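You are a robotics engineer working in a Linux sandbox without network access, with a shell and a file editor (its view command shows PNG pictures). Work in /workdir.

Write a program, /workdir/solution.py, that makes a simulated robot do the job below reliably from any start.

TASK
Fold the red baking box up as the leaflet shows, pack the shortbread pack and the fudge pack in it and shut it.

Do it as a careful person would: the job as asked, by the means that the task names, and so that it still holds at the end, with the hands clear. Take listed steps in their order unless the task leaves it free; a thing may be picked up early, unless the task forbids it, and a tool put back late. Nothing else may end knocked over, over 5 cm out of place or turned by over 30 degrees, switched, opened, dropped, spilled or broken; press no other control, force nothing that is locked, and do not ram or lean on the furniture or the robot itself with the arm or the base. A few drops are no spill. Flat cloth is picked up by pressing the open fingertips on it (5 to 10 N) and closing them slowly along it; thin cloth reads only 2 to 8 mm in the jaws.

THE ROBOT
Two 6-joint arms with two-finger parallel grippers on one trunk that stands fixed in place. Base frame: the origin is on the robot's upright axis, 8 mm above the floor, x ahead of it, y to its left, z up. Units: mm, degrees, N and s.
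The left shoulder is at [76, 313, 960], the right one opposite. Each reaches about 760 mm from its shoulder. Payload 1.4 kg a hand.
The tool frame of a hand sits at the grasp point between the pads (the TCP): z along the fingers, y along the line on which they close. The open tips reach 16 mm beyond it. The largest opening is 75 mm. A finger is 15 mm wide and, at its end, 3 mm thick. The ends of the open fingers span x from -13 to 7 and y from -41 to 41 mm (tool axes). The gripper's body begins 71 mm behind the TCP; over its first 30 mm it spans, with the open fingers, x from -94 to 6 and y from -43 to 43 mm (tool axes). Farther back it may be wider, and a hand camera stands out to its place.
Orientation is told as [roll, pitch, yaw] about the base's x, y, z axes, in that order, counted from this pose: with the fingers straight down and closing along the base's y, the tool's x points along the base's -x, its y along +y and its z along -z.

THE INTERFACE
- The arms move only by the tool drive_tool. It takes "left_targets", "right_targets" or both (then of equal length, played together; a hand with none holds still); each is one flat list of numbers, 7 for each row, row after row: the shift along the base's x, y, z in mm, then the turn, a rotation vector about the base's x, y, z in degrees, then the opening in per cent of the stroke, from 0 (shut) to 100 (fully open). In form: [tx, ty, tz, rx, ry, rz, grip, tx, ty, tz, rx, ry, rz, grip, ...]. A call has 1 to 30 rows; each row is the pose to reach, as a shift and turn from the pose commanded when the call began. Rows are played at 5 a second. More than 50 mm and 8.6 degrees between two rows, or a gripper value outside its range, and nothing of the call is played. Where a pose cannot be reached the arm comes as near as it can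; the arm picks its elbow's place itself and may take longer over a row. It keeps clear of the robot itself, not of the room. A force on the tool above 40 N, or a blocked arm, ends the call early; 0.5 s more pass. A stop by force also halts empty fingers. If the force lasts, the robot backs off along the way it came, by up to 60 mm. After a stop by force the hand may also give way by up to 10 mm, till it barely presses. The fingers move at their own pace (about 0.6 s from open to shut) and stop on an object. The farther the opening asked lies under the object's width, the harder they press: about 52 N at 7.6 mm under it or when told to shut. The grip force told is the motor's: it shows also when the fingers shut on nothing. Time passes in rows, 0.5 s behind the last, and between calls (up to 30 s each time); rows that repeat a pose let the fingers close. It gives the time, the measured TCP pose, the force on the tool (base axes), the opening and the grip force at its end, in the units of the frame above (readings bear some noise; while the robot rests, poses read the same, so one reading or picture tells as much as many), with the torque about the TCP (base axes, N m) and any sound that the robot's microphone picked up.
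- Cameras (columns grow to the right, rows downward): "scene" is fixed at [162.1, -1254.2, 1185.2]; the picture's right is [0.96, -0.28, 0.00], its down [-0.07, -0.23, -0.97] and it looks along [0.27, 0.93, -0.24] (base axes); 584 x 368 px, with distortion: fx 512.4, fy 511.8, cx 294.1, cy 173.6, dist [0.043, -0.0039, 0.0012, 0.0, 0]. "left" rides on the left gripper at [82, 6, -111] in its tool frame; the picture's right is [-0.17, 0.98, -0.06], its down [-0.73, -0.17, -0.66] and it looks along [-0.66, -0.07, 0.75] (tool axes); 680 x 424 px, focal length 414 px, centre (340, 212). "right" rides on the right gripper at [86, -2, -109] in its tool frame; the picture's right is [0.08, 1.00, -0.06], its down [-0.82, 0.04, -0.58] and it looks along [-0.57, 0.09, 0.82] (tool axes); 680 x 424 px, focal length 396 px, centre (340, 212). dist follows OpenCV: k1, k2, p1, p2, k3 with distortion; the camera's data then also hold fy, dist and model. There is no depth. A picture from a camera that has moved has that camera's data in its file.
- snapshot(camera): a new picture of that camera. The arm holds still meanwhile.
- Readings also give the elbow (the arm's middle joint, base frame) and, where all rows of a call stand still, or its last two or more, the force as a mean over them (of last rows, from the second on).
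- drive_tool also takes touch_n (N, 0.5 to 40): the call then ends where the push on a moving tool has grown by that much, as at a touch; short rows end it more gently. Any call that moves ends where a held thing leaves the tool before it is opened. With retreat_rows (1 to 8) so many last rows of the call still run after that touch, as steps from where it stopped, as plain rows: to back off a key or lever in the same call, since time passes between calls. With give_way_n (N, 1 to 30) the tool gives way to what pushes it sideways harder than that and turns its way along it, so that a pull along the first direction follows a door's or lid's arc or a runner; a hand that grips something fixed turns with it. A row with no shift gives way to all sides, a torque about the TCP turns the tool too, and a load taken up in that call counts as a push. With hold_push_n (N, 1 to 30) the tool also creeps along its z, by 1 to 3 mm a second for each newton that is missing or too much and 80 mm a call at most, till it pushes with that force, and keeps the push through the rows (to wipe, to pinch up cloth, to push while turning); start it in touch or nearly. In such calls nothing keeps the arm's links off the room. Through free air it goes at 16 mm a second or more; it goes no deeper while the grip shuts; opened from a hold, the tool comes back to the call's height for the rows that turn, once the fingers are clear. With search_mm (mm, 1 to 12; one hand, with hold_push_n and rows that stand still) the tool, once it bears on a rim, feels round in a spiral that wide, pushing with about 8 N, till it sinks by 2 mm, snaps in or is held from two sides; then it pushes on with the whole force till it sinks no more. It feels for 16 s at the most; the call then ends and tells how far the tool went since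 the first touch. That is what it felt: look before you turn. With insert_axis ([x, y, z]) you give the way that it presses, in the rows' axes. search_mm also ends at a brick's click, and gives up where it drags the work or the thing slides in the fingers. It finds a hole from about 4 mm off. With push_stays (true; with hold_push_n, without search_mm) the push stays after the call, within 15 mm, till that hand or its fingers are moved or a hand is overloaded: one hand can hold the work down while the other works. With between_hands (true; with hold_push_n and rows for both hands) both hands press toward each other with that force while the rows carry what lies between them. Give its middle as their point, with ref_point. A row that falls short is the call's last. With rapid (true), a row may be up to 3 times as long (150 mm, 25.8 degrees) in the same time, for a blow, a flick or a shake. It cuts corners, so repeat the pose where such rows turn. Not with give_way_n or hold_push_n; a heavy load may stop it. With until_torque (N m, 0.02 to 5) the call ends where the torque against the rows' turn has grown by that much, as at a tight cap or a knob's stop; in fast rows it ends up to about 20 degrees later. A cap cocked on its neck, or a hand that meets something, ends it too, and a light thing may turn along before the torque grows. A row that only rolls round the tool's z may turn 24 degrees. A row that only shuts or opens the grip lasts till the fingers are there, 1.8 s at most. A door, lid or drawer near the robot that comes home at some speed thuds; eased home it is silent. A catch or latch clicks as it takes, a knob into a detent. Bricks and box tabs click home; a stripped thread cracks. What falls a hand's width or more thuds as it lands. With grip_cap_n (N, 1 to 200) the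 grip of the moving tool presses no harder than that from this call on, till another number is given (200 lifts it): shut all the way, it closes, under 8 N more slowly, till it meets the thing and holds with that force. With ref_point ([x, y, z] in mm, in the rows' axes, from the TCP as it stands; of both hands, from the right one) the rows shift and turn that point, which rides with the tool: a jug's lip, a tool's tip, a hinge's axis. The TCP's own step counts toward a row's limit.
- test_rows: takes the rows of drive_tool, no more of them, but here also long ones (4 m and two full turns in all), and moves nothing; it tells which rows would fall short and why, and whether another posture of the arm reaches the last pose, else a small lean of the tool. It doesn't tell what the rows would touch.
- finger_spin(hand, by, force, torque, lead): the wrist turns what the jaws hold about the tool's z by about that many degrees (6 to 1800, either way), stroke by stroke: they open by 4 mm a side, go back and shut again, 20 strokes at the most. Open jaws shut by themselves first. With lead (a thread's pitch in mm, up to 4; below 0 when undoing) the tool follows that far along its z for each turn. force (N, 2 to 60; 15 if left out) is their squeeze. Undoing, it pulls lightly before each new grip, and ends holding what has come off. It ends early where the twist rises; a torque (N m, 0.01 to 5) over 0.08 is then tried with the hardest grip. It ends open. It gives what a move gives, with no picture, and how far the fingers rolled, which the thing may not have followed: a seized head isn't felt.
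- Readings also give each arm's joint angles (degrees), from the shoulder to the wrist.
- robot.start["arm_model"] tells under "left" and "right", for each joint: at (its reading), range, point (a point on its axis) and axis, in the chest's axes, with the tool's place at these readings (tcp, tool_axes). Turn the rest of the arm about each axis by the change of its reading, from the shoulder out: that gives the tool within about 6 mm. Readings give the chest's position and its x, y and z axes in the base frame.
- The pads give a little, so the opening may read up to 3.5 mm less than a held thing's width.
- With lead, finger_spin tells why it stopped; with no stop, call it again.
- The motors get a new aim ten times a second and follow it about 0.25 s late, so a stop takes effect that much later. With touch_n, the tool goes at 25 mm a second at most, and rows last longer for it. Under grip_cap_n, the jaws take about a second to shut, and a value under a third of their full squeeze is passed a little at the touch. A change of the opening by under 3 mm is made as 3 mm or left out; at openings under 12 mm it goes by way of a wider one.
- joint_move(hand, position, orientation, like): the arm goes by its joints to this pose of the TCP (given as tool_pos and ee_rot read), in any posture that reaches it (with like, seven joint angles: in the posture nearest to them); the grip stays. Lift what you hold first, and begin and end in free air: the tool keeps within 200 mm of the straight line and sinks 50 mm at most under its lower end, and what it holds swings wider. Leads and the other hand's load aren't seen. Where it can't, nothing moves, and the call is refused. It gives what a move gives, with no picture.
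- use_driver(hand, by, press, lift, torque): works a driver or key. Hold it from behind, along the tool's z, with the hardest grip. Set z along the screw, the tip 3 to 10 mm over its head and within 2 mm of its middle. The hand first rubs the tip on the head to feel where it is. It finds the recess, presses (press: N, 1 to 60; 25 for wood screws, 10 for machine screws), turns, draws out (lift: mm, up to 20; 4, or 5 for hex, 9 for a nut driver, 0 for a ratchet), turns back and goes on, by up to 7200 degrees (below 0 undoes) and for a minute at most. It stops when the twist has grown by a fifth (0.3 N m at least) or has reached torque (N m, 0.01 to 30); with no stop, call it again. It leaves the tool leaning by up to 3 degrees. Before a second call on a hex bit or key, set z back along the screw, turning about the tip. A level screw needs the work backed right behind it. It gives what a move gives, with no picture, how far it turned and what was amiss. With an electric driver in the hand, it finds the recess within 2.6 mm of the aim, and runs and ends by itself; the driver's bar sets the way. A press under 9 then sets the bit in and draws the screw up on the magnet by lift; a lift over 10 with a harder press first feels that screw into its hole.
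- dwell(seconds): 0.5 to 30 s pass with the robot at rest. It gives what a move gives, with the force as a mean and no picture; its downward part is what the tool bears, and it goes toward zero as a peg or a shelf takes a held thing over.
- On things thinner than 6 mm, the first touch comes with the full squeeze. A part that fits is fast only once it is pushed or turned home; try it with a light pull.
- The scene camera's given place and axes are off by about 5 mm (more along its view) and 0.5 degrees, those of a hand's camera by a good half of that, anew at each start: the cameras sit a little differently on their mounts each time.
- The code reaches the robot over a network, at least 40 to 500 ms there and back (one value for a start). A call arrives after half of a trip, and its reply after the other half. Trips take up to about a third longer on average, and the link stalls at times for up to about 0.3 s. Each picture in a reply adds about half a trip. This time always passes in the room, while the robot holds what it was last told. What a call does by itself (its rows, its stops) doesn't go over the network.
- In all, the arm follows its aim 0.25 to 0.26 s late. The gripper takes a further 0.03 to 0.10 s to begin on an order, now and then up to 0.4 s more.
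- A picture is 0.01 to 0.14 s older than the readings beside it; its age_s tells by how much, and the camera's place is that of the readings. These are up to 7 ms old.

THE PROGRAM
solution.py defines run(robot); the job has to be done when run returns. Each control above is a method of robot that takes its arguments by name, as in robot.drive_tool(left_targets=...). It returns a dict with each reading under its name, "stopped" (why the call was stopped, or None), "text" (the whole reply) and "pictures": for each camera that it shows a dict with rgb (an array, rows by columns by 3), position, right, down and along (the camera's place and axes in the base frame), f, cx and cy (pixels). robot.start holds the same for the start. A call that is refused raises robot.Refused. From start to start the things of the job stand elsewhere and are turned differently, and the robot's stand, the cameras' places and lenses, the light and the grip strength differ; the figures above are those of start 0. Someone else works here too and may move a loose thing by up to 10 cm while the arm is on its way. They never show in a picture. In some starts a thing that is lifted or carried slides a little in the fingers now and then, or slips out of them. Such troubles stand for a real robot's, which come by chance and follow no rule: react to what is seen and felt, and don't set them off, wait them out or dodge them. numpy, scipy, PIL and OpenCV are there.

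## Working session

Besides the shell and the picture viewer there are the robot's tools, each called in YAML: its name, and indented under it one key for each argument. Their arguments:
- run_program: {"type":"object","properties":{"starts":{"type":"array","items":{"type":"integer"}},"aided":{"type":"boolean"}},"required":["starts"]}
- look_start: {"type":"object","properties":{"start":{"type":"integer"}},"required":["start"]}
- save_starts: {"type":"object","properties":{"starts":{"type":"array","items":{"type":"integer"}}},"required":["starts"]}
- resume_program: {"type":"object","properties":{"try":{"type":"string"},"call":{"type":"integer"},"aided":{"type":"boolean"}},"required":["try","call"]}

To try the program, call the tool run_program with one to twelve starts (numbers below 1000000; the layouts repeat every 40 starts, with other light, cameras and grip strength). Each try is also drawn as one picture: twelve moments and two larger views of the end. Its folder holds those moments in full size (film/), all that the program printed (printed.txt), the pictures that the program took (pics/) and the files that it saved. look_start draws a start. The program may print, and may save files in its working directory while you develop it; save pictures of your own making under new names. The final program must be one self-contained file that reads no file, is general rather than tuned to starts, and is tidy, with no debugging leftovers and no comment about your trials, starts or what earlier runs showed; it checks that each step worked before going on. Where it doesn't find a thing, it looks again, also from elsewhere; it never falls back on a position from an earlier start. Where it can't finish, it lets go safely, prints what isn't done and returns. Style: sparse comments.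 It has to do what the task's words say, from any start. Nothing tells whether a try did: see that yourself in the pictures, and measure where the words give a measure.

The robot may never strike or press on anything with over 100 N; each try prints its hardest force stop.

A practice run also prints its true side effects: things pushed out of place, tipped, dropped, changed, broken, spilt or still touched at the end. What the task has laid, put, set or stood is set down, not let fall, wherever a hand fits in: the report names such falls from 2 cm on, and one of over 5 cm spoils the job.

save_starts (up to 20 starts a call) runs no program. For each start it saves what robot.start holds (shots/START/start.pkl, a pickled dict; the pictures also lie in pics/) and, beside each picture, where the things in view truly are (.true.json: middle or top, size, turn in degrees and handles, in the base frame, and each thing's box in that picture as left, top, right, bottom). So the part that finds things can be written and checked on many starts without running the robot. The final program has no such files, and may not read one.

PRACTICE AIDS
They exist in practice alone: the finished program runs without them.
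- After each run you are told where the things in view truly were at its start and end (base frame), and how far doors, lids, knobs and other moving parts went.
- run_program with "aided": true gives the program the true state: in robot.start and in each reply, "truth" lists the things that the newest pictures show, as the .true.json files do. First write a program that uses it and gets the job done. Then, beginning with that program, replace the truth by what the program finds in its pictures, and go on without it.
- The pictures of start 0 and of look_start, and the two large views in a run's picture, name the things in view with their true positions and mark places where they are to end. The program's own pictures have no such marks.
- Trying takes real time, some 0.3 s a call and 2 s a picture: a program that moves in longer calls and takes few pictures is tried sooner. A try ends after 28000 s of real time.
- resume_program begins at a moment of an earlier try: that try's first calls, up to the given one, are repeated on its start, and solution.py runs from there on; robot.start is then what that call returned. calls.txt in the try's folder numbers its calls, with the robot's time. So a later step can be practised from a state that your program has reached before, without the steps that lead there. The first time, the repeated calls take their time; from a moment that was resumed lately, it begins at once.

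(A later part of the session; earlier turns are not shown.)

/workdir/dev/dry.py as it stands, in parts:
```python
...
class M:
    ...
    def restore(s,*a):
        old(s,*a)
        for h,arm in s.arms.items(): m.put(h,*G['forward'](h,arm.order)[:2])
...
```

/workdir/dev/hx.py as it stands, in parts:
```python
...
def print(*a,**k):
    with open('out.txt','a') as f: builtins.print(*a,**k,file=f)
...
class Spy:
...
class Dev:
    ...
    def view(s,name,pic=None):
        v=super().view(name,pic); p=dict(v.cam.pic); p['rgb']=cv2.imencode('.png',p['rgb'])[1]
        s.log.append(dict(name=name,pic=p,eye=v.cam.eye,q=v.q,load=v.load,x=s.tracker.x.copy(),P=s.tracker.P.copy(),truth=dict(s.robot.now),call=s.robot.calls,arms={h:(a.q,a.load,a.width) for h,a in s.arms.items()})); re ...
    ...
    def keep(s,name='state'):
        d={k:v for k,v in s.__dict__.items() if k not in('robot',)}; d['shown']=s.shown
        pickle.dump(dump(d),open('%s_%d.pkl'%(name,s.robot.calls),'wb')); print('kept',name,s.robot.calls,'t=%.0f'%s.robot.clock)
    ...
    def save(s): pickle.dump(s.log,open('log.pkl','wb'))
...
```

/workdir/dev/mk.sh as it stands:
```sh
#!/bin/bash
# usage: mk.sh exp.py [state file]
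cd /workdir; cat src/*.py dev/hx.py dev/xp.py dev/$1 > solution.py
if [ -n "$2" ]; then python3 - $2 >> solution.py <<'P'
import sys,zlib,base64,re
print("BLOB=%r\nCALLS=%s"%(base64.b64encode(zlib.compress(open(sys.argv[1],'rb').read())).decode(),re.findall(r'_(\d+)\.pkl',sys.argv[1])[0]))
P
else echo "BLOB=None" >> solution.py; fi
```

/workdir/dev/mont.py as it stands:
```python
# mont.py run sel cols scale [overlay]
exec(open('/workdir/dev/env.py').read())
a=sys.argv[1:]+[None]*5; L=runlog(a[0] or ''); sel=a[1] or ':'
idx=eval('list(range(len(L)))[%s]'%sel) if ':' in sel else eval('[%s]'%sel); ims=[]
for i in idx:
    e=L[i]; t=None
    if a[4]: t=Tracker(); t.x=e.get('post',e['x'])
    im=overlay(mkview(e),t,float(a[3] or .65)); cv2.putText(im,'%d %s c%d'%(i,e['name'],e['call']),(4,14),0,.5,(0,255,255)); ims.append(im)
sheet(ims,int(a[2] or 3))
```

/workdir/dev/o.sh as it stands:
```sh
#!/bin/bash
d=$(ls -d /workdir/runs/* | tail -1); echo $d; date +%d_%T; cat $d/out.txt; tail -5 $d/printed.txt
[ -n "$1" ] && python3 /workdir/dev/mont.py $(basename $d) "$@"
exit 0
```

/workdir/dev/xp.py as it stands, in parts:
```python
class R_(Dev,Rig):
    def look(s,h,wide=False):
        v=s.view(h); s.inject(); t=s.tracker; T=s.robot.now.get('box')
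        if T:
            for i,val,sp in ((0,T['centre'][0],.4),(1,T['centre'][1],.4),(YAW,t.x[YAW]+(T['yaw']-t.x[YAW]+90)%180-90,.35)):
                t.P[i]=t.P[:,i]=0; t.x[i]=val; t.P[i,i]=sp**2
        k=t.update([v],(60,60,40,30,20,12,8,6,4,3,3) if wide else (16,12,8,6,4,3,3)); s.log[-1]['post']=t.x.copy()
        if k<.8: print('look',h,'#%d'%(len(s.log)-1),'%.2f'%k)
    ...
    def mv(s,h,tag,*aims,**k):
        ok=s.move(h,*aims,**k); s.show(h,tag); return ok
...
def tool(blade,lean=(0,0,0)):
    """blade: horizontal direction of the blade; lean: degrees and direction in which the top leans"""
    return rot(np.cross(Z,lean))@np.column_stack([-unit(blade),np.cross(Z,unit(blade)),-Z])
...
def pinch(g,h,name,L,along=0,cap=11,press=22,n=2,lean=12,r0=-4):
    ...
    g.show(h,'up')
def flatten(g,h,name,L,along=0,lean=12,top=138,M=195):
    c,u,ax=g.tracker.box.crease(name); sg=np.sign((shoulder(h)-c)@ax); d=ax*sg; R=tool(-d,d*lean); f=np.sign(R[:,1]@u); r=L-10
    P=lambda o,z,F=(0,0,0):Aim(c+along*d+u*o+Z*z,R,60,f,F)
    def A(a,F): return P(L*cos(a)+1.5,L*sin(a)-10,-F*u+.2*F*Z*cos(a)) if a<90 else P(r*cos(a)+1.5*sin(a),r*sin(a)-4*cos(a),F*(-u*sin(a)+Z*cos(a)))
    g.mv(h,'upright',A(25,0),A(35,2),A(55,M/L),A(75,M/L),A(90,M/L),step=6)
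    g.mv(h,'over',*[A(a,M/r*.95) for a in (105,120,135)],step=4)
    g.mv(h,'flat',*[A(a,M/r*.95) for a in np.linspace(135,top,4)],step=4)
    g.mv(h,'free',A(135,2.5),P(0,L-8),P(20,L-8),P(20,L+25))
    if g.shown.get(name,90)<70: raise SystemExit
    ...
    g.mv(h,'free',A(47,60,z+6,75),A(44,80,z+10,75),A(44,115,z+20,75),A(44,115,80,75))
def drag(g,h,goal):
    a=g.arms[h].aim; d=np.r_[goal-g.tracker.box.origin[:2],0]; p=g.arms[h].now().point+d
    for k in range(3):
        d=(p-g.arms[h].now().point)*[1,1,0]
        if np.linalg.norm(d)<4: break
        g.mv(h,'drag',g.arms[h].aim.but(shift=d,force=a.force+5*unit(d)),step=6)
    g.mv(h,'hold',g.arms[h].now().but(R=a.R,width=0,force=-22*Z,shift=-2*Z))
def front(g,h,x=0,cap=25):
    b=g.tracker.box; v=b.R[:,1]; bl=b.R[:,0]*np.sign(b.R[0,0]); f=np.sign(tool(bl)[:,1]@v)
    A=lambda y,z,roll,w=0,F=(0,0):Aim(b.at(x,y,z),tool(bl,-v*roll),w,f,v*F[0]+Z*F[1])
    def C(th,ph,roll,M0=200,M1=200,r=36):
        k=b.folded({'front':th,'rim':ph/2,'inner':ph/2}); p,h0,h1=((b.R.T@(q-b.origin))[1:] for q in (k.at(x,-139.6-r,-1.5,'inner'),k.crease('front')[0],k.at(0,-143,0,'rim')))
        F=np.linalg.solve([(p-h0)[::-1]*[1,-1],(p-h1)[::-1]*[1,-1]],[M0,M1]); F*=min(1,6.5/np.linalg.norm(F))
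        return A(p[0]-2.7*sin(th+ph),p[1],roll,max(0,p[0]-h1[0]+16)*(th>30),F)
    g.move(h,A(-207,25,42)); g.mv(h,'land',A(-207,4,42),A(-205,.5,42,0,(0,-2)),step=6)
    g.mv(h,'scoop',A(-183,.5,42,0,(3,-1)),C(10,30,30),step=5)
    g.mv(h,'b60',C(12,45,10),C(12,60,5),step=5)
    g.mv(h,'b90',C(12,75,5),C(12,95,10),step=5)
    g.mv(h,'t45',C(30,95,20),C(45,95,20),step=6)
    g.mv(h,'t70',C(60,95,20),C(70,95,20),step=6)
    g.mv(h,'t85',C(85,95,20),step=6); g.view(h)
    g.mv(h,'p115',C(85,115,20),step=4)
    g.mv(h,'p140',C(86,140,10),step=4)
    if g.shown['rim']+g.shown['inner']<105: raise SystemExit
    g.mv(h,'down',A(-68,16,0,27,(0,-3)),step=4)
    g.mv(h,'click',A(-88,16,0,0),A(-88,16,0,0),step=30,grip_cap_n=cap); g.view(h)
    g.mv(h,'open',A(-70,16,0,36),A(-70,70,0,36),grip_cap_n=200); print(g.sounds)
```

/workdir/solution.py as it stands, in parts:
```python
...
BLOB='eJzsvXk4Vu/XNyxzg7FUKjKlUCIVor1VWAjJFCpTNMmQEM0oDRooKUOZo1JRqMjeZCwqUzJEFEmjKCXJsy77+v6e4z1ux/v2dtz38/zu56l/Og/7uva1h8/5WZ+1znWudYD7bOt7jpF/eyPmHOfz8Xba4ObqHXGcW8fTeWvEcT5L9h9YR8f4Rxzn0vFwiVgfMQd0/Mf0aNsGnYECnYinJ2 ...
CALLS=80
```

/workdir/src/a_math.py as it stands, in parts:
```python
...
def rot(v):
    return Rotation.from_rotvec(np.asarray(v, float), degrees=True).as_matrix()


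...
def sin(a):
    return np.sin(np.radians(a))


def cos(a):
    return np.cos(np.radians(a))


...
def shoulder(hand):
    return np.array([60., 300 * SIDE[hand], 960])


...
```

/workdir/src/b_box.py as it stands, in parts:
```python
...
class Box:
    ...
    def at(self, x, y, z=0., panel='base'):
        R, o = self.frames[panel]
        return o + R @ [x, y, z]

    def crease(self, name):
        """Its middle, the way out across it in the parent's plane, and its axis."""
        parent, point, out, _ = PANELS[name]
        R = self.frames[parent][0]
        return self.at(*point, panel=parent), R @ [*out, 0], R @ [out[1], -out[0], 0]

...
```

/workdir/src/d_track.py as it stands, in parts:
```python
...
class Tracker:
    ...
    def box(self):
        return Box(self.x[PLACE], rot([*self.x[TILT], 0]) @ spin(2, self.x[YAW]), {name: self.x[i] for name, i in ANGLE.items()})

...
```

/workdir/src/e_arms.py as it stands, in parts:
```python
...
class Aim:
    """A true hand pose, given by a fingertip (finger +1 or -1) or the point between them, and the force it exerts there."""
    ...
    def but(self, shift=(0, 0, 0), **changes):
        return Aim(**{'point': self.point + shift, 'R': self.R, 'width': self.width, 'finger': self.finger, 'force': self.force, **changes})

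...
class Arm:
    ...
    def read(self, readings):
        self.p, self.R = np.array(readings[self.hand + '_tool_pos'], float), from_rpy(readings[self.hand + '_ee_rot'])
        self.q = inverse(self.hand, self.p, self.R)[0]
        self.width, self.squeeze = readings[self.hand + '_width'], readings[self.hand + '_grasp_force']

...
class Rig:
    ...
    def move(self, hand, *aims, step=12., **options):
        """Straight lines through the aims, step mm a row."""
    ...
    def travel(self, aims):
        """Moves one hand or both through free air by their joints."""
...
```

resume_program:
  try: "046_start51"
  call: 80
  aided: true

```text
start 51: the program ran to its end; ended at 200 s after 11 calls; force stops 0; side effects: baking box is still touched; picture: runs/048_start51/film.png
truly, at the start (base frame, mm): red baking box middle [349.0, -44.0, 743.0], turned 1.0 degrees; shortbread pack middle [352.0, -476.0, 751.0], turned 47.0 degrees; red baking box inside top [349.0, -42.0, 744.0], turned 1.0 degrees; fudge pack middle [570.0, 185.0, 751.0], turned 167.0 degrees; red baking box inner wall middle [352.0, -214.0, 743.0], turned to 0.0 degrees (shut 90.0, open 0.0); red baking box wall top middle [351.0, -187.0, 743.0], turned to -0.0 degrees (shut 90.0, open 0.0); red baking box front wall middle [351.0, -160.0, 743.0], turned to -0.0 degrees (shut 90.0, open 0.0); red baking box left front ear middle [241.0, -163.0, 743.0], turned to -0.0 degrees (shut 90.0, open 0.0); red baking box lid flap middle [343.0, 288.0, 743.0], turned to 0.0 degrees (shut 90.0, open 0.0); red baking box right front ear middle [462.0, -160.0, 743.0], turned to -0.0 degrees (shut 90.0, open 0.0); red baking box left side middle [238.0, -46.0, 743.0], turned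 to 0.0 degrees (shut 90.0, open 0.0); red baking box right side middle [460.0, -42.0, 743.0], turned to 0.0 degrees (shut 90.0, open 0.0); red baking box left lid wing middle [244.0, 184.0, 743.0], turned to 0.0 degrees (shut 90.0, open 0.0); red baking box lid middle [345.0, 182.0, 743.0], turned to 0.0 degrees (shut 90.0, open 0.0); leaflet middle [650.0, -171.0, 874.0], turned -89.0 degrees; red baking box right lid wing middle [446.0, 187.0, 743.0], turned to 0.0 degrees (shut 90.0, open 0.0)
truly, at the end (base frame, mm): red baking box middle [384.0, -33.0, 743.0], turned 1.0 degrees; shortbread pack middle [352.0, -476.0, 751.0], turned 47.0 degrees; red baking box inside top [384.0, -31.0, 744.0], turned 1.0 degrees; fudge pack middle [576.0, 186.0, 751.0], turned 167.0 degrees; red baking box front wall middle [385.0, -149.0, 743.0], turned to 0.0 degrees (shut 90.0, open 0.0); red baking box back wall middle [383.0, 83.0, 743.0], turned to 0.0 degrees (shut 90.0, open 0.0); red baking box wall top middle [385.0, -176.0, 743.0], turned to -0.4 degrees (shut 90.0, open 0.0); red baking box inner wall middle [386.0, -194.0, 762.0], turned to 52.6 degrees (shut 90.0, open 0.0); red baking box right front ear middle [450.0, -129.0, 773.0], turned to 73.0 degrees (shut 90.0, open 0.0); red baking box left front ear middle [309.0, -133.0, 778.0], turned to 67.4 degrees (shut 90.0, open 0.0); red baking box left side middle [285.0, -34.0, 764.0], turned to 58.8 degrees (shut 90.0, open 0.0); red baking box right back ear middle [475.0, 83.0, 766.0], turned to -1.1 degrees (shut 90.0, open 0.0); red baking box right side middle [476.0, -32.0, 767.0], turned to 77.1 degrees (shut 90.0, open 0.0); red baking box lid middle [382.0, 193.0, 743.0], turned to -0.0 degrees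 (shut 90.0, open 0.0); red baking box left lid wing middle [281.0, 196.0, 743.0], turned to 0.0 degrees (shut 90.0, open 0.0); red baking box right lid wing middle [483.0, 197.0, 743.0], turned to 0.1 degrees (shut 90.0, open 0.0)
truly, parts that move: red baking box inner wall turns from 90 (shut) to 0 (open) degrees: 0 at the start, 0 to 101.4 on the way, 52.6 at the end; red baking box wall top turns from 90 (shut) to 0 (open) degrees: -0 at the start, -0.4 to 13.4 on the way, -0.4 at the end; red baking box front wall turns from 90 (shut) to 0 (open) degrees: -0 at the start, -0 to 10.2 on the way, 0 at the end; red baking box left front ear turns from 90 (shut) to 0 (open) degrees: -0 at the start, -0 to 67.4 on the way, 67.4 at the end; red baking box lid flap turns from 90 (shut) to 0 (open) degrees: 0 at the start, 0 to 0 on the way, 0 at the end; red baking box right front ear turns from 90 (shut) to 0 (open) degrees: -0 at the start, -0 to 73 on the way, 73 at the end; red baking box left side turns from 90 (shut) to 0 (open) degrees: 0 at the start, 0 to 58.8 on the way, 58.8 at the end; red baking box right side turns from 90 (shut) to 0 (open) degrees: 0 at the start, 0 to 77.1 on the way, 77.1 at the end
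```

```bash
cd /workdir/dev && ./o.sh : 3 .65
```

```text
/workdir/runs/048_start51
04_14:28:44
82 land r at (-1 -205 1) e (-1 -0 0) r (-0 0 -0) F (0.1 0.1 -2.1) |7 w0/36 
83 scoop r at (-1 -181 26) e (-1 -11 -2) r (-2 -0 0) F (-0.0 9.0 -2.3) |12 w0/36  inner=26.6 rim=13.4
84 b60 r at (-1 -143 43) e (-1 14 1) r (3 0 0) F (0.1 3.9 -2.0) |9 w0/36  inner=73.4 rim=12.0 front=9.2
85 b90 r at (-0 -124 45) e (-0 14 1) r (3 0 0) F (0.2 3.6 -0.5) |2 w0/36  inner=101.4 front=10.2 LFE=62.8
86 t45 r at (-1 -92 57) e (-1 13 -4) r (2 -0 1) F (-0.1 -0.1 -0.6) |1 w38/0  inner=52.6 front=0.0 rim=-0.4 LFE=67.4
87 t70 r at (-0 -81 44) e (-0 -3 -16) r (-2 -0 0) F (-0.2 -0.2 0.1) |1 w44/0 
88 t85 r at (-2 -74 34) e (-2 -12 -21) r (-4 0 -0) F (-0.3 -0.1 0.2) |5 w47/0 
90 p115 r at (-4 -74 23) e (-4 -12 -21) r (-4 0 0) F (-0.1 -0.2 0.2) |3 w47/0 
91 p140 r at (-2 -75 14) e (-2 -10 -17) r (-3 0 0) F (-0.1 -0.0 -0.1) |3 w40/0 
```

```bash
cd /workdir/runs; grep -h -E "over|flat|free|press" 04[2-5]*/out.txt | cut -c1-150 | head -40; cat ../dev/x2.py | head -40
```

```text
33 over r at (95 -53 39) e (25 -3 10) r (0 -5 -0) F (-4.9 0.7 -0.7) |11 w55/2  RS=79.6 LBE=0.6
34 flat r at (86 -48 12) e (32 2 8) r (1 -7 -0) F (-4.4 0.1 -1.1) |6 w55/2  RS=93.4
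35 free r at (101 -50 71) e (-0 0 -1) r (-0 0 -0) F (0.1 0.1 -0.2) |3 w55/0  RS=49.4 RBE=0.5 LBE=1.2
55 over r at (-86 -50 30) e (-16 -0 0) r (-0 3 0) F (3.9 -0.4 -1.6) |8 w55/2  LS=92.8
56 flat r at (-87 -54 10) e (-33 -4 6) r (-1 7 0) F (3.4 -0.2 -6.7) |11 w55/2  LS=93.5
57 free r at (-101 -50 73) e (1 0 0) r (0 0 -0) F (-0.0 -0.1 -0.7) |2 w55/0  LS=51.7 dB(1 -0 0 1 0)
65 free r at (42 -113 78) e (-2 2 -2) r (1 1 0) F (0.3 -0.4 0.1) |3 w75/0 
73 free r at (-43 -115 81) e (1 0 1) r (-0 0 -0) F (0.4 0.2 -1.5) |2 w75/0 
35 free r at (101 -52 71) e (-0 -2 -2) r (-0 0 0) F (0.0 0.2 0.4) |3 w60/0  RS=65.4 dB(-11 0 0 -4 0)
38 free r at (101 -57 71) e (0 -2 -1) r (-0 0 -0) F (-0.2 0.2 0.5) |2 w60/0  RS=79.7
52 over r at (-60 -54 29) e (1 1 -0) r (0 -0 -0) F (3.4 -0.1 -3.2) |9 w60/2  LBE=-0.5 LS=134.5 LFE=-0.5 dB(1 -0 0 -0 0)
53 flat r at (-59 -54 29) e (0 1 1) r (0 -0 -0) F (3.3 -0.1 -3.8) |10 w60/1  LBE=-2.6 LS=135.8 LFE=-2.7 dB(1 -0 0 -0 0)
54 free r at (-105 -55 73) e (1 0 -0) r (0 -0 0) F (-0.1 -0.1 -0.0) |2 w60/0  LBE=-1.2 LS=74.4 LFE=-1.2 dB(1 -0 0 -0 0)
61 free r at (45 -118 80) e (1 -3 -0) r (-0 -0 0) F (-0.1 0.4 -0.3) |2 w75/0  back=0.0 RFE=4.4 front=0.2 rim=0.6 RS=79.7 dB(-2 0 0 -0 0)
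68 free r at (-47 -112 80) e (-3 3 0) r (1 0 0) F (0.3 -0.7 0.4) |2 w75/0  back=0.0 LFE=4.4 LS=74.5 front=0.1 rim=0.4 dB(3 1 0 1 0)
def run(robot):
    g=R_(Spy(robot)); g.restore(BLOB,CALLS)
    try:
        h='right'; L=47.7; name='right side'; f=-1
        pinch(g,h,name,L,-50,f,top=42,cap=10,bb=20,s=4.6,press=15); g.keep()
        hold(g,'left',(-30,35),(0,.8),24); assert g.arms['left'].aim
        def A(r,a=0,dz=0,roll=3,push=0,turn=0,down=0,w=40):
            b=g.tracker.box; c,u,ax=b.crease(name); d=u*cos(a)+Z*sin(a); n=Z*cos(a)-u*sin(a)
            return Aim(c-25*b.R[:,1]+d*r-1.5*n+Z*dz,rot(-ax*roll)@rot(b.R[:,0]*np.interp(a,[20,60],[15,30]))@frame(-Z,f*u),w,f,-push*d+turn*n-down*Z)
        s=g.shown[name]; d=L*sin(s)-3
        if s<6: return
        g.move(h,A(L+6,s,dz=0)); g.cal(h)
        g.move(h,A(L+6,s,dz=-d),A(L,s,dz=-d,push=3),step=4); g.show(h,'bite')
        P=lambda k:A(L,k,dz=-np.interp(k,[60,90],[d,10]),push=np.interp(k,[30,65],[3,0]),turn=min(3.,(k-s)/5)) if k<87 else A(L-10,k,turn=4)
        for a in(30,45,60,75,90):
            g.move(h,*[P(k) for k in(a-10,a-5,a)],step=4); g.show(h,'a%d'%a); g.settle(h,2,1); g.show(h,' s')
        g.keep()
        for top in(90,105,120,135,150,165):
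            g.move(h,*[P(k) for k in range(max(90,top-45),top+1,5)],step=4); g.settle(h); g.show(h,'top%d'%top); g.view(h); g.arms[h].extra*=0
            g.move(h,*[A(L-10,k) for k in range(top-15,89,-15)],A(L-12,90).but(36*X-8*Z),step=8); g.show(h,'back'); g.tracker.unsettle(3,2); g.cal(h)
        g.robot.dwell(seconds=20); g.show(h,'dwell'); g.view('scene'); g.view('left')
        g.keep()
    finally: g.save()
```

```bash
cd /workdir/dev && cat > x1.py <<'P'
def run(robot):
    g=R_(Spy(robot)); g.restore(BLOB,CALLS)
    try:
        h='right'; c,u,ax=g.tracker.box.crease('right side'); d=-g.tracker.box.R[:,1]; L=47.7; r=40
        R=lambda roll:tool(-d,d*12+u*roll); f=-np.sign(R(0)[:,1]@u)
        P=lambda o,z,F=(0,0,0),roll=0:Aim(c+10*d+u*o+Z*z,R(roll),0,f,F)
        def A(a,F,fa=None):
            fa=fa or a; return P(r*cos(a)+4*sin(a),r*sin(a)-2*cos(a),F*(-u*sin(fa)+Z*cos(fa)),10)
        g.travel({h:P(25,75).but(width=75)}); g.look(h,True)
        g.move(h,P(25,36),A(80,0),A(100,1.5),A(120,3),step=6); g.mv(h,'135',A(135,5),step=4)
        for F,a in ((10,140),(16,145),(22,150),(28,155)): g.mv(h,'F%d'%F,A(a,F,max(158,a+15)))
        g.view(h)
        g.mv(h,'free',A(135,2.5),A(110,0),P(20,L-8),P(20,L+25)); g.view(h)
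    except SystemExit: pass
    finally: g.save()
P
./mk.sh x1.py runs/045_start51/state_54.pkl && python3 dry.py 11
```

```text
 limit 1 right [ 28.  77.  16.  86.  79. -57.] 0.1
  1 travel ('run', 819) ['right'] {'joint': -2}
 limit 2 right [ 29.  82.  16.  88.  74. -57.] 0.1
  2 move ('run', 820) right {'joint': -8}
  3 move ('run', 820) right {'hand': 18}
  4 move ('run', 821) right {'hand': 16}
  5 move ('run', 821) right {'hand': 14}
  6 move ('run', 821) right {'hand': 12}
  7 move ('run', 821) right {'hand': 10}
  9 move ('run', 823) right {'hand': 12}
calls 10 rows 60
```

resume_program:
  try: "045_start51"
  call: 54
  aided: true

```text
start 51: the program ran to its end; ended at 137 s after 11 calls; force stops 0; side effects: baking box is still touched; picture: runs/049_start51/film.png
truly, at the start (base frame, mm): red baking box middle [349.0, -44.0, 743.0], turned 1.0 degrees; shortbread pack middle [352.0, -476.0, 751.0], turned 47.0 degrees; red baking box inside top [349.0, -42.0, 744.0], turned 1.0 degrees; fudge pack middle [570.0, 185.0, 751.0], turned 167.0 degrees; red baking box inner wall middle [352.0, -214.0, 743.0], turned to 0.0 degrees (shut 90.0, open 0.0); red baking box wall top middle [351.0, -187.0, 743.0], turned to -0.0 degrees (shut 90.0, open 0.0); red baking box front wall middle [351.0, -160.0, 743.0], turned to -0.0 degrees (shut 90.0, open 0.0); red baking box left front ear middle [241.0, -163.0, 743.0], turned to -0.0 degrees (shut 90.0, open 0.0); red baking box lid flap middle [343.0, 288.0, 743.0], turned to 0.0 degrees (shut 90.0, open 0.0); red baking box right front ear middle [462.0, -160.0, 743.0], turned to -0.0 degrees (shut 90.0, open 0.0); red baking box left side middle [238.0, -46.0, 743.0],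 turned to 0.0 degrees (shut 90.0, open 0.0); red baking box right side middle [460.0, -42.0, 743.0], turned to 0.0 degrees (shut 90.0, open 0.0); red baking box left lid wing middle [244.0, 184.0, 743.0], turned to 0.0 degrees (shut 90.0, open 0.0); red baking box lid middle [345.0, 182.0, 743.0], turned to 0.0 degrees (shut 90.0, open 0.0); leaflet middle [650.0, -171.0, 874.0], turned -89.0 degrees; red baking box right lid wing middle [446.0, 187.0, 743.0], turned to 0.0 degrees (shut 90.0, open 0.0)
truly, at the end (base frame, mm): red baking box middle [384.0, -33.0, 743.0], turned 0.0 degrees; shortbread pack middle [352.0, -476.0, 751.0], turned 47.0 degrees; red baking box inside top [384.0, -32.0, 744.0], turned 0.0 degrees; fudge pack middle [576.0, 186.0, 751.0], turned 167.0 degrees; red baking box back wall middle [383.0, 82.0, 743.0], turned to 0.0 degrees (shut 90.0, open 0.0); red baking box right side middle [471.0, -33.0, 767.0], turned to 88.2 degrees (shut 90.0, open 0.0); red baking box left back ear middle [289.0, 81.0, 766.0], turned to -1.2 degrees (shut 90.0, open 0.0); red baking box left side middle [291.0, -34.0, 766.0], turned to 74.4 degrees (shut 90.0, open 0.0); red baking box right front ear middle [484.0, -147.0, 767.0], turned to -25.3 degrees (shut 90.0, open 0.0); red baking box right back ear middle [481.0, 80.0, 767.0], turned to -23.2 degrees (shut 90.0, open 0.0); red baking box lid middle [382.0, 193.0, 743.0], turned to -0.0 degrees (shut 90.0, open 0.0); red baking box front wall middle [384.0, -149.0, 743.0], turned to 0.0 degrees (shut 90.0, open 0.0); red baking box left lid wing middle [281.0, 195.0, 743.0], turned to 0.0 degrees (shut 90.0, open 0.0); red baking box wall top middle [385.0, -176.0, 743.0], turned to -0.0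 degrees (shut 90.0, open 0.0); red baking box right lid wing middle [483.0, 197.0, 743.0], turned to 0.1 degrees (shut 90.0, open 0.0); leaflet middle [650.0, -171.0, 874.0], turned -89.0 degrees
truly, parts that move: red baking box inner wall turns from 90 (shut) to 0 (open) degrees: 0 at the start, 0 to 0 on the way, -0 at the end; red baking box wall top turns from 90 (shut) to 0 (open) degrees: -0 at the start, -0 to -0 on the way, -0 at the end; red baking box front wall turns from 90 (shut) to 0 (open) degrees: -0 at the start, -0 to -0 on the way, 0 at the end; red baking box left front ear turns from 90 (shut) to 0 (open) degrees: -0 at the start, -1.2 to -0 on the way, -1.2 at the end; red baking box lid flap turns from 90 (shut) to 0 (open) degrees: 0 at the start, 0 to 0 on the way, 0 at the end; red baking box right front ear turns from 90 (shut) to 0 (open) degrees: -0 at the start, -53.8 to -0 on the way, -25.3 at the end; red baking box left side turns from 90 (shut) to 0 (open) degrees: 0 at the start, 0 to 74.4 on the way, 74.4 at the end; red baking box right side turns from 90 (shut) to 0 (open) degrees: 0 at the start, 0 to 153.4 on the way, 88.2 at the end
```

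```bash
cd /workdir/dev && ./o.sh : 3 .65
```

```text
/workdir/runs/049_start51
04_14:30:03
look right #0 0.59
58 135 r at (67 -7 26) e (7 3 -4) r (1 -2 0) F (-4.4 -0.7 -1.0) |4 w0/35  RS=135.0
59 F10 r at (66 -8 25) e (8 2 -2) r (1 -2 0) F (-4.5 -0.2 -8.3) |7 w0/35  RS=136.6 RBE=-3.6 RFE=-3.7
60 F16 r at (64 -8 23) e (9 2 -1) r (1 -2 0) F (-6.2 -0.1 -14.6) |15 w0/35  RS=141.4 RBE=-12.6 RFE=-12.6
61 F22 r at (59 -9 19) e (7 1 -2) r (0 -2 0) F (-6.2 -0.1 -19.6) |20 w0/36  RS=146.6 RFE=-26.7 RBE=-26.7
62 F28 r at (57 -9 16) e (6 1 -3) r (0 -1 0) F (-5.1 -0.1 -26.2) |25 w0/36  RS=153.4 RFE=-52.4 RBE=-49.4
64 free r at (104 -11 69) e (-1 -1 -3) r (-0 0 0) F (-0.1 -0.1 1.4) |6 w0/35  RS=88.2 RFE=-25.3 RBE=-23.2
```

```bash
cd /workdir/dev && python3 - <<'P'
s=open('xp.py').read()
a=s.index('def flatten('); b=s.index('def drag('); c=s.index('def front(')
s=s[:a]+'''def flatten(g,h,name,L,along=0,lean=12,top=148,M=195,press=24,again=False):
    c,u,ax=g.tracker.box.crease(name); sg=np.sign((shoulder(h)-c)@ax); d=ax*sg; R=tool(-d,d*lean); f=np.sign(R[:,1]@u); r=L-10
    P=lambda o,z,F=(0,0,0):Aim(c+along*d+u*o+Z*z,R,60,f,F)
    def A(a,F): return P(L*cos(a)+1.5,L*sin(a)-10,-F*u+.2*F*Z*cos(a)) if a<90 else P(r*cos(a)+1.5*sin(a),r*sin(a)-4*cos(a),F*(-u*sin(a)+Z*cos(a)))
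    if again: g.travel({h:P(35,80)}); g.look(h,True); g.move(h,P(35,36),A(75,1),A(90,2),step=8)
    else: g.mv(h,'upright',A(25,0),A(35,2),A(55,M/L),A(75,M/L),A(90,M/L),step=6)
    g.mv(h,'over',*[A(a,M/r*.95) for a in (105,120,135)],step=4)
    g.mv(h,'flat',A(top,0).but(force=-5*u-press*Z),step=4)
    g.mv(h,'free',A(135,2.5),P(0,L-8),P(20,L-8),P(20,L+25))
    if g.shown.get(name,90)<70: raise SystemExit
def ear(g,h,s,e,lean=38,z=12,w=9):
    b=g.tracker.box; d=e*b.R[:,1]; u=b.R[:,0]*s; R=tool(-d,d*lean); f=-np.sign(R[:,1]@u)
    A=lambda x,y,z,w,roll=0,F=(0,0),k=1:Aim(g.tracker.box.at(s*x,e*y,z),rot(np.cross(Z,u)*roll)@R,w,f*k,b.R@[s*F[0],e*F[1],0])
    g.travel({h:A(50,126,80,75)}); g.look(h)
    g.move(h,A(120,128,60,0,5),A(116,128,z,0,12))
    g.mv(h,'in1',A(91,128,z,0,18,(-.5,0)),A(72,125,z,0,18,(-1.3,0)),step=5)
    g.mv(h,'in2',A(56,115,z,0,18,(-1,-.5)),A(48,99,z,0,18,(-.3,-1)),step=5)
    g.mv(h,'in3',A(48,101,z+6,20),A(48,101,z+6,66),A(49,80,z+6,66,0,(0,-1)),A(58,61,z+6,56,0,(.5,-1)),step=6)
    g.mv(h,'squeeze',A(88.5,56,z+6,26,k=-1),A(88.5,56,z+6,w,k=-1),A(88.5,56,z+6,w,k=-1),step=4)
    g.mv(h,'open',A(88.5,56,z+6,75,k=-1),step=6)
    g.mv(h,'free',A(100,56,z+6,75,k=-1),A(100,50,80,75,k=-1))
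'''+s[b:c]+'''def front(g,h,x=0,cap=25):
    b=g.tracker.box; v=b.R[:,1]; bl=b.R[:,0]*np.sign(b.R[0,0]); f=np.sign(tool(bl)[:,1]@v)
    A=lambda y,z,roll,w=0,F=(0,0):Aim(g.tracker.box.at(x,y,z),tool(bl,-v*roll),w,f,v*F[0]+Z*F[1])
    g.move(h,A(-207,25,42)); g.move(h,A(-207,4,42),A(-205,.5,42,0,(0,-2)),A(-183,.5,42,0,(3,-1)),step=5)
    up=lambda a,r=84:A(-91.6-r*cos(a)-3*sin(a),r*sin(a),42-a*.2,0,(2*sin(a)+1*cos(a),2.4*cos(a)))
    g.mv(h,'up60',up(10,88),up(20),up(30),up(45),up(60),step=8)
    g.mv(h,'up95',up(75),up(95),step=8)
    def over(a,r=36,F=5): return A(-89+r*sin(a)-3*cos(a),48+r*cos(a),22,max(0,r*sin(a)+16-3*cos(a)),(F*cos(a+15),-F*sin(a+15)))
    g.mv(h,'o45',over(30),over(45),step=5)
    g.mv(h,'o75',over(60),over(75),step=5)
    g.mv(h,'o105',over(90),over(105),step=5); g.view(h)
    if g.shown['rim']+g.shown['inner']<80: raise SystemExit
    g.mv(h,'o135',over(120),over(135).but(R=tool(bl,-v*10),width=34),step=5)
    g.mv(h,'down',A(-68,16,0,27,(0,-3)),step=4)
    g.mv(h,'click',A(-88,16,0,0),A(-88,16,0,0),step=30,grip_cap_n=cap); g.view(h)
    g.mv(h,'open',A(-70,16,0,36),A(-70,70,0,36),grip_cap_n=200); print(g.sounds)
'''
open('xp.py','w').write(s)
P
cat > x1.py <<'P'
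def run(robot):
    g=R_(Spy(robot)); g.restore(BLOB,CALLS); h='right'
    try:
        for n in ('left side','right side'): flatten(g,h,n,47.7,45,again=True)
        g.keep()
        for s in (1,-1): ear(g,h,s,-1)
        pinch(g,h,'inner',44.3,0,n=1); g.keep()
        front(g,h); g.keep(); g.view(h); g.view('scene')
    except SystemExit: pass
    finally: g.save()
P
./mk.sh x1.py runs/045_start51/state_54.pkl && python3 dry.py 11
```

```text
Traceback (most recent call last):
  File "/workdir/dev/dry.py", line 62, in <module>
    G['run'](m); print('calls',m.n,'rows',m.rows)
    ~~~~~~~~^^^
  File "/workdir/solution.py", line 816, in run
    front(g,h); g.keep(); g.view(h); g.view('scene')
    ~~~~~^^^^^
  File "/workdir/solution.py", line 804, in front
    if g.shown['rim']+g.shown['inner']<80: raise SystemExit
       ~~~~~~~^^^^^^^
KeyError: 'rim'
```

```bash
cd /workdir/dev && sed -i "s/g.shown\['rim'\]+g.shown\['inner'\]/g.shown.get('rim',50)+g.shown.get('inner',50)/" xp.py && ./mk.sh x1.py runs/045_start51/state_54.pkl && python3 dry.py 11
```

```text
calls 48 rows 353
```

resume_program:
  try: "045_start51"
  call: 54
  aided: true

```text
start 51: the program ran to its end; ended at 233 s after 54 calls; force stops 0; side effects: baking box is still touched; picture: runs/050_start51/film.png
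truly, at the start (base frame, mm): red baking box middle [349.0, -44.0, 743.0], turned 1.0 degrees; shortbread pack middle [352.0, -476.0, 751.0], turned 47.0 degrees; red baking box inside top [349.0, -42.0, 744.0], turned 1.0 degrees; fudge pack middle [570.0, 185.0, 751.0], turned 167.0 degrees; red baking box inner wall middle [352.0, -214.0, 743.0], turned to 0.0 degrees (shut 90.0, open 0.0); red baking box wall top middle [351.0, -187.0, 743.0], turned to -0.0 degrees (shut 90.0, open 0.0); red baking box front wall middle [351.0, -160.0, 743.0], turned to -0.0 degrees (shut 90.0, open 0.0); red baking box left front ear middle [241.0, -163.0, 743.0], turned to -0.0 degrees (shut 90.0, open 0.0); red baking box lid flap middle [343.0, 288.0, 743.0], turned to 0.0 degrees (shut 90.0, open 0.0); red baking box right front ear middle [462.0, -160.0, 743.0], turned to -0.0 degrees (shut 90.0, open 0.0); red baking box left side middle [238.0, -46.0, 743.0], turned to 0.0 degrees (shut 90.0, open 0.0); red baking box right side middle [460.0, -42.0, 743.0], turned to 0.0 degrees (shut 90.0, open 0.0); red baking box left lid wing middle [244.0, 184.0, 743.0], turned to 0.0 degrees (shut 90.0, open 0.0); red baking box lid middle [345.0, 182.0, 743.0], turned to 0.0 degrees (shut 90.0, open 0.0); leaflet middle [650.0, -171.0, 874.0], turned -89.0 degrees; red baking box right lid wing middle [446.0, 187.0, 743.0], turned to 0.0 degrees (shut 90.0, open 0.0)
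truly, at the end (base frame, mm): red baking box middle [384.0, -33.0, 743.0], turned 0.0 degrees; shortbread pack middle [352.0, -476.0, 751.0], turned 47.0 degrees; red baking box inside top [384.0, -32.0, 744.0], turned 0.0 degrees; fudge pack middle [576.0, 185.0, 751.0], turned 167.0 degrees; red baking box inner wall middle [385.0, -137.0, 802.0], turned to 33.0 degrees (shut 90.0, open 0.0); red baking box back wall middle [383.0, 82.0, 743.0], turned to 0.0 degrees (shut 90.0, open 0.0); red baking box wall top middle [385.0, -155.0, 783.0], turned to 54.5 degrees (shut 90.0, open 0.0); red baking box front wall middle [385.0, -141.0, 761.0], turned to 49.9 degrees (shut 90.0, open 0.0); red baking box left front ear middle [324.0, -123.0, 770.0], turned to 87.5 degrees (shut 90.0, open 0.0); red baking box left back ear middle [285.0, 80.0, 766.0], turned to -19.0 degrees (shut 90.0, open 0.0); red baking box right front ear middle [445.0, -122.0, 770.0], turned to 87.9 degrees (shut 90.0, open 0.0); red baking box left side middle [295.0, -34.0, 767.0], turned to 83.0 degrees (shut 90.0, open 0.0); red baking box right back ear middle [479.0, 82.0, 766.0], turned to -15.0 degrees (shut 90.0, open 0.0); red baking box right side middle [473.0, -33.0, 767.0], turned to 84.2 degrees (shut 90.0, open 0.0); red baking box lid middle [383.0, 193.0, 743.0], turned to -0.0 degrees (shut 90.0, open 0.0); red baking box left lid wing middle [282.0, 195.0, 743.0], turned to 0.0 degrees (shut 90.0, open 0.0)
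truly, parts that move: red baking box inner wall turns from 90 (shut) to 0 (open) degrees: 0 at the start, 0 to 67.5 on the way, 33 at the end; red baking box wall top turns from 90 (shut) to 0 (open) degrees: -0 at the start, -0.4 to 97.5 on the way, 54.5 at the end; red baking box front wall turns from 90 (shut) to 0 (open) degrees: -0 at the start, -0.1 to 91.3 on the way, 49.9 at the end; red baking box left front ear turns from 90 (shut) to 0 (open) degrees: -0 at the start, -25.1 to 172 on the way, 87.5 at the end; red baking box lid flap turns from 90 (shut) to 0 (open) degrees: 0 at the start, 0 to 0 on the way, 0 at the end; red baking box right front ear turns from 90 (shut) to 0 (open) degrees: -0 at the start, -21.7 to 165.9 on the way, 87.9 at the end; red baking box left side turns from 90 (shut) to 0 (open) degrees: 0 at the start, 0 to 146.7 on the way, 83 at the end; red baking box right side turns from 90 (shut) to 0 (open) degrees: 0 at the start, 0 to 145.4 on the way, 84.2 at the end
```

```bash
cd /workdir/dev && ./o.sh -4: 2 .75
```

```text
/workdir/runs/050_start51
04_14:34:07
58 over r at (-62 -42 28) e (0 3 -1) r (0 -0 0) F (3.4 -0.4 -1.9) |9 w60/2  LS=135.2
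59 flat r at (-58 -42 23) e (-2 3 -1) r (0 -0 -0) F (5.6 -0.4 -23.0) |27 w60/3  LBE=-25.0 LS=146.7 LFE=-25.1
60 free r at (-106 -45 72) e (1 -1 -1) r (0 0 0) F (-0.1 -0.0 -0.1) |2 w60/0  LS=82.7 LBE=-19.0 LFE=-19.0
64 over r at (62 -50 28) e (1 -5 -2) r (-1 0 -0) F (-3.5 0.7 -3.4) |9 w60/1  RS=135.7 RFE=-2.3 RBE=-2.3
65 flat r at (57 -52 23) e (2 -7 -1) r (-1 -1 -0) F (-6.2 0.5 -22.7) |24 w60/2  RS=145.4 RFE=-21.7 RBE=-21.7
66 free r at (106 -46 69) e (-1 -1 -4) r (-0 0 -0) F (-0.2 0.0 1.2) |2 w60/0  RS=83.9 RFE=-15.0 RBE=-15.0
kept state 66 t=143
70 in1 r at (69 -126 9) e (-3 -1 -3) r (-0 1 -0) F (-0.9 0.3 -0.3) |7 w0/40  RFE=28.9
71 in2 r at (46 -99 9) e (-2 -0 -3) r (-0 0 -0) F (-0.1 0.7 0.8) |5 w0/40  RFE=80.8
72 in3 r at (60 -59 19) e (2 2 1) r (1 -0 0) F (0.2 0.8 -0.7) |5 w56/0  RFE=138.5 RS=77.7
73 squeeze r at (89 -58 17) e (1 -2 -1) r (-1 0 0) F (0.5 0.7 -0.6) |3 w12/0  RFE=165.9 RS=86.6
74 open r at (90 -57 16) e (1 -1 -2) r (-0 -0 -0) F (-0.3 0.0 0.5) |6 w75/0  RFE=91.8 RS=85.5
75 free r at (102 -52 77) e (2 -2 -3) r (-0 0 0) F (0.3 0.7 -1.4) |2 w75/0  RS=84.2
79 in1 r at (-70 -125 11) e (2 -0 -1) r (-0 -0 -0) F (0.8 -0.3 0.9) |4 w0/40  LFE=31.2
80 in2 r at (-45 -97 13) e (3 2 1) r (0 -1 0) F (-0.2 0.5 0.4) |4 w0/40  LFE=84.3 LS=83.5
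81 in3 r at (-60 -58 18) e (-2 3 -0) r (1 0 0) F (-0.2 0.6 -0.8) |3 w55/0  LFE=138.3 LS=77.4
82 squeeze r at (-88 -57 17) e (0 -1 -1) r (-0 0 0) F (0.1 -0.0 0.5) |3 w8/4  LFE=172.0 LS=89.5
83 open r at (-93 -56 16) e (-4 -0 -2) r (-0 1 0) F (0.4 -0.9 1.7) |3 w75/0  LFE=92.5 LS=83.5
84 free r at (-100 -50 81) e (0 -0 1) r (0 -0 0) F (-0.1 0.3 -0.7) |2 w75/0  LS=83.0
92 roll r at (-2 -125 5) e (-2 6 -3) r (-1 1 -0) F (0.1 5.7 -23.4) |27 w60/7  inner=24.6 rim=15.0
93 up r at (-1 -123 14) e (-1 -0 -1) r (-0 0 0) F (0.1 0.0 -0.1) |5 w74/0  inner=6.3 rim=0.1
kept state 93 t=208
96 up60 r at (-2 -132 78) e (-2 5 5) r (1 0 0) F (0.4 1.7 0.2) |3 w0/40  inner=16.6 rim=8.5 front=52.2
97 up95 r at (-2 -85 85) e (-2 2 2) r (1 0 0) F (0.2 1.5 -0.7) |3 w0/40  inner=15.5 rim=7.5 front=85.1
98 o45 r at (-1 -60 74) e (-1 6 0) r (1 0 -0) F (0.2 0.6 -2.8) |5 w39/0  inner=24.4 rim=28.8 front=91.3 LFE=98.7 RFE=100.9
99 o75 r at (0 -53 56) e (0 2 -1) r (0 0 -0) F (0.1 -0.8 -4.1) |6 w50/1  rim=57.0 inner=26.2 LFE=97.9 RFE=96.9
100 o105 r at (1 -57 34) e (1 -4 -5) r (-1 -0 -0) F (-0.5 -2.6 -2.9) |5 w50/2  rim=92.1 front=88.6 inner=29.1 LFE=91.1 RFE=91.1 LS=89.3 RS=89.3
102 o135 r at (0 -66 26) e (0 -4 4) r (-0 0 -0) F (-0.3 -3.2 -4.9) |6 w34/2  rim=97.4 inner=45.4 LFE=89.7 RFE=89.7 LS=90.0 RS=90.0
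103 down r at (0 -65 20) e (0 3 4) r (1 0 -0) F (0.0 -0.4 -4.7) |7 w25/3  inner=54.4
104 click r at (1 -72 19) e (1 16 3) r (1 -1 0) F (-0.1 -1.0 -0.0) |7 w20/24  inner=67.2 rim=93.2 LS=89.5
106 open r at (-1 -72 68) e (-1 -2 -2) r (-0 0 0) F (0.0 0.1 0.3) |3 w36/0  inner=33.1 rim=55.8 front=51.2 LFE=87.5 RFE=87.9 LS=83.1 RS=84.2
[]
kept state 106 t=232
```

View /workdir/dev/a.png

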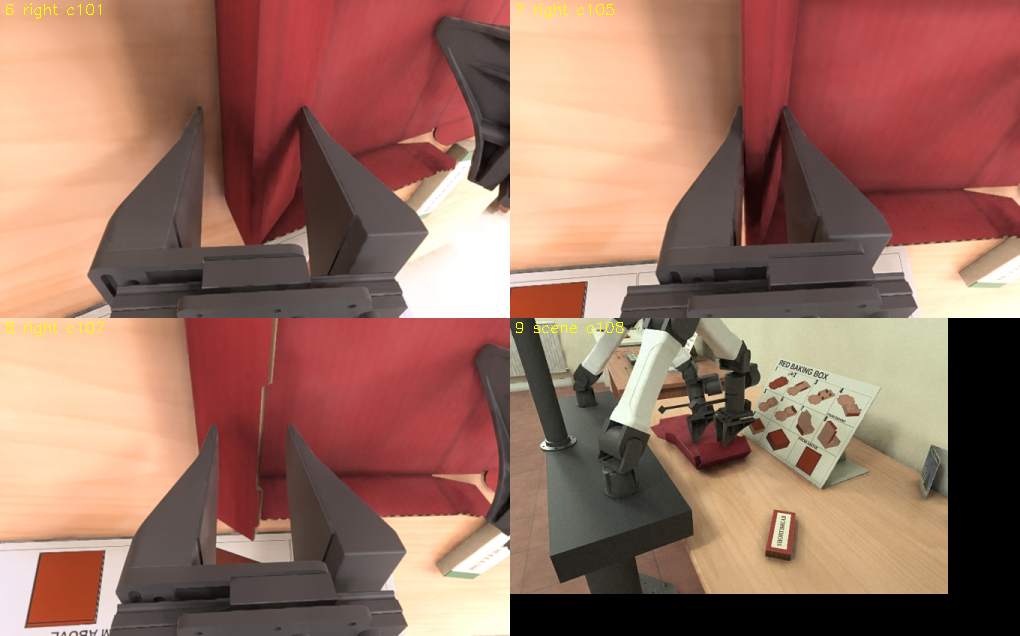

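```bash
cd /workdir/dev && cat > x1.py <<'P'
def run(robot):
    g=R_(Spy(robot)); g.restore(BLOB,CALLS); h='right'; x=0
    try:
        b=g.tracker.box; v=b.R[:,1]; bl=b.R[:,0]*np.sign(b.R[0,0]); f=np.sign(tool(bl)[:,1]@v)
        A=lambda y,z,roll,w=0,F=(0,0):Aim(g.tracker.box.at(x,y,z),tool(bl,-v*roll),w,f,v*F[0]+Z*F[1])
        def over(a,r=36,F=5): return A(-89+r*sin(a)-3*cos(a),48+r*cos(a),22,max(0,r*sin(a)+16-3*cos(a)),(F*cos(a+15),-F*sin(a+15)))
        g.move(h,A(-70,95,0,50),A(-105,90,22,50),A(-100,63,22,50))
        g.mv(h,'again',A(-90,60,22,50,(1,-1)),A(-72,57,22,50,(1,-3)),over(90,F=4),over(105,F=4),step=5)
        g.mv(h,'o135',over(120),over(135).but(R=tool(bl,-v*10),width=36),step=5)
        g.mv(h,'down',A(-65,18,0,29,(0,-3)),step=4)
        g.mv(h,'pre',A(-72,16,0,19),A(-72,16,0,19),step=30,grip_cap_n=12)
        g.mv(h,'low',A(-68,8,0,25,(0,-4)),step=4)
        for cap in (20,30,40,200):
            g.mv(h,'click%d'%cap,A(-85,8,0,0),A(-85,8,0,0),A(-85,8,0,0),step=30,grip_cap_n=cap)
            if g.arms[h].width<12: break
        g.view(h)
        g.mv(h,'open',A(-70,16,0,36),A(-70,70,0,36),grip_cap_n=200); print(g.sounds)
        g.keep(); g.view(h); g.view('scene')
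    except SystemExit: pass
    finally: g.save()
P
./mk.sh x1.py runs/050_start51/state_106.pkl && python3 dry.py 11
```

```text
calls 11 rows 46
```

resume_program:
  try: "050_start51"
  call: 106
  aided: true

```text
start 51: the program ran to its end; ended at 254 s after 14 calls; force stops 0; side effects: baking box is still touched; picture: runs/051_start51/film.png
truly, at the start (base frame, mm): red baking box middle [349.0, -44.0, 743.0], turned 1.0 degrees; shortbread pack middle [352.0, -476.0, 751.0], turned 47.0 degrees; red baking box inside top [349.0, -42.0, 744.0], turned 1.0 degrees; fudge pack middle [570.0, 185.0, 751.0], turned 167.0 degrees; red baking box inner wall middle [352.0, -214.0, 743.0], turned to 0.0 degrees (shut 90.0, open 0.0); red baking box wall top middle [351.0, -187.0, 743.0], turned to -0.0 degrees (shut 90.0, open 0.0); red baking box front wall middle [351.0, -160.0, 743.0], turned to -0.0 degrees (shut 90.0, open 0.0); red baking box left front ear middle [241.0, -163.0, 743.0], turned to -0.0 degrees (shut 90.0, open 0.0); red baking box lid flap middle [343.0, 288.0, 743.0], turned to 0.0 degrees (shut 90.0, open 0.0); red baking box right front ear middle [462.0, -160.0, 743.0], turned to -0.0 degrees (shut 90.0, open 0.0); red baking box left side middle [238.0, -46.0, 743.0], turned to 0.0 degrees (shut 90.0, open 0.0); red baking box right side middle [460.0, -42.0, 743.0], turned to 0.0 degrees (shut 90.0, open 0.0); red baking box left lid wing middle [244.0, 184.0, 743.0], turned to 0.0 degrees (shut 90.0, open 0.0); red baking box lid middle [345.0, 182.0, 743.0], turned to 0.0 degrees (shut 90.0, open 0.0); leaflet middle [650.0, -171.0, 874.0], turned -89.0 degrees; red baking box right lid wing middle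 [446.0, 187.0, 743.0], turned to 0.0 degrees (shut 90.0, open 0.0)
truly, at the end (base frame, mm): red baking box middle [384.0, -33.0, 743.0], turned 0.0 degrees; shortbread pack middle [352.0, -476.0, 751.0], turned 47.0 degrees; red baking box inside top [384.0, -32.0, 744.0], turned 0.0 degrees; fudge pack middle [576.0, 185.0, 751.0], turned 167.0 degrees; red baking box inner wall middle [385.0, -137.0, 802.0], turned to 60.2 degrees (shut 90.0, open 0.0); red baking box back wall middle [383.0, 82.0, 743.0], turned to 0.0 degrees (shut 90.0, open 0.0); red baking box wall top middle [385.0, -155.0, 784.0], turned to 30.0 degrees (shut 90.0, open 0.0); red baking box front wall middle [385.0, -140.0, 762.0], turned to 52.0 degrees (shut 90.0, open 0.0); red baking box left front ear middle [325.0, -121.0, 770.0], turned to 91.8 degrees (shut 90.0, open 0.0); red baking box left back ear middle [285.0, 80.0, 766.0], turned to -18.9 degrees (shut 90.0, open 0.0); red baking box right front ear middle [445.0, -123.0, 770.0], turned to 87.4 degrees (shut 90.0, open 0.0); red baking box left side middle [295.0, -34.0, 767.0], turned to 83.0 degrees (shut 90.0, open 0.0); red baking box right back ear middle [479.0, 82.0, 766.0], turned to -15.0 degrees (shut 90.0, open 0.0); red baking box right side middle [473.0, -33.0, 767.0], turned to 84.2 degrees (shut 90.0, open 0.0); red baking box lid middle [383.0, 193.0, 743.0], turned to -0.0 degrees (shut 90.0, open 0.0); red baking box left lid wing middle [282.0, 195.0, 743.0], turned to 0.0 degrees (shut 90.0, open 0.0)
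truly, parts that move: red baking box inner wall turns from 90 (shut) to 0 (open) degrees: 0 at the start, 0 to 117 on the way, 60.2 at the end; red baking box wall top turns from 90 (shut) to 0 (open) degrees: -0 at the start, -0.6 to 97.5 on the way, 30 at the end; red baking box front wall turns from 90 (shut) to 0 (open) degrees: -0 at the start, -0.1 to 91.3 on the way, 52 at the end; red baking box left front ear turns from 90 (shut) to 0 (open) degrees: -0 at the start, -25.1 to 172 on the way, 91.8 at the end; red baking box lid flap turns from 90 (shut) to 0 (open) degrees: 0 at the start, 0 to 0 on the way, 0 at the end; red baking box right front ear turns from 90 (shut) to 0 (open) degrees: -0 at the start, -21.7 to 165.9 on the way, 87.4 at the end; red baking box left side turns from 90 (shut) to 0 (open) degrees: 0 at the start, 0 to 146.7 on the way, 83 at the end; red baking box right side turns from 90 (shut) to 0 (open) degrees: 0 at the start, 0 to 145.4 on the way, 84.2 at the end
```

```bash
cd /workdir/dev && ./o.sh : 3 .6
```

```text
/workdir/runs/051_start51
04_14:38:06
108 again r at (-2 -59 47) e (-2 -6 8) r (-1 1 -0) F (0.5 1.0 -6.8) |11 w53/1  rim=66.5 front=89.5 inner=36.9 LFE=122.1 RFE=115.0 LS=92.2 RS=90.6
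109 o135 r at (-2 -59 48) e (-2 2 25) r (2 1 -0) F (0.2 -1.7 -13.6) |15 w36/2  inner=38.1 front=88.7 LFE=120.6 RFE=112.1
110 down r at (-2 -59 48) e (-2 6 30) r (3 1 -0) F (0.0 1.0 -16.4) |16 w31/10  rim=63.1 inner=42.6 RFE=109.4 RS=89.6
111 pre r at (-2 -59 47) e (-2 13 31) r (3 1 -0) F (0.3 0.9 -13.5) |17 w30/9  rim=62.4 inner=43.2 front=89.2 LFE=120.1 RFE=104.3 RS=88.2
112 low r at (-3 -59 48) e (-3 9 40) r (3 1 -0) F (0.3 1.8 -20.2) |22 w30/10  RFE=100.6 RS=87.2
113 click20 r at (-2 -61 47) e (-2 24 39) r (3 1 -0) F (0.5 1.2 -15.0) |18 w29/18  rim=54.6 inner=52.4 front=90.4 RFE=94.3 RS=84.8
114 click30 r at (-2 -61 47) e (-2 24 39) r (3 1 0) F (0.6 1.0 -14.9) |19 w28/26  rim=49.9 inner=57.9 front=91.0 LFE=119.6 RFE=97.3
115 click40 r at (-2 -62 47) e (-2 23 39) r (3 1 -0) F (0.3 1.1 -15.6) |20 w27/38  rim=46.7 inner=62.0
116 click200 r at (-3 -67 47) e (-3 18 39) r (3 1 0) F (0.4 1.1 -15.7) |19 w21/52  rim=4.6 inner=111.6 LFE=109.9 RFE=95.1
118 open r at (-1 -71 69) e (-1 -1 -1) r (-0 0 0) F (0.1 0.2 -0.5) |2 w36/0  inner=60.4 rim=30.0 front=52.1 LFE=91.8 RFE=87.4 LS=83.0 RS=84.2
[]
kept state 118 t=253
```

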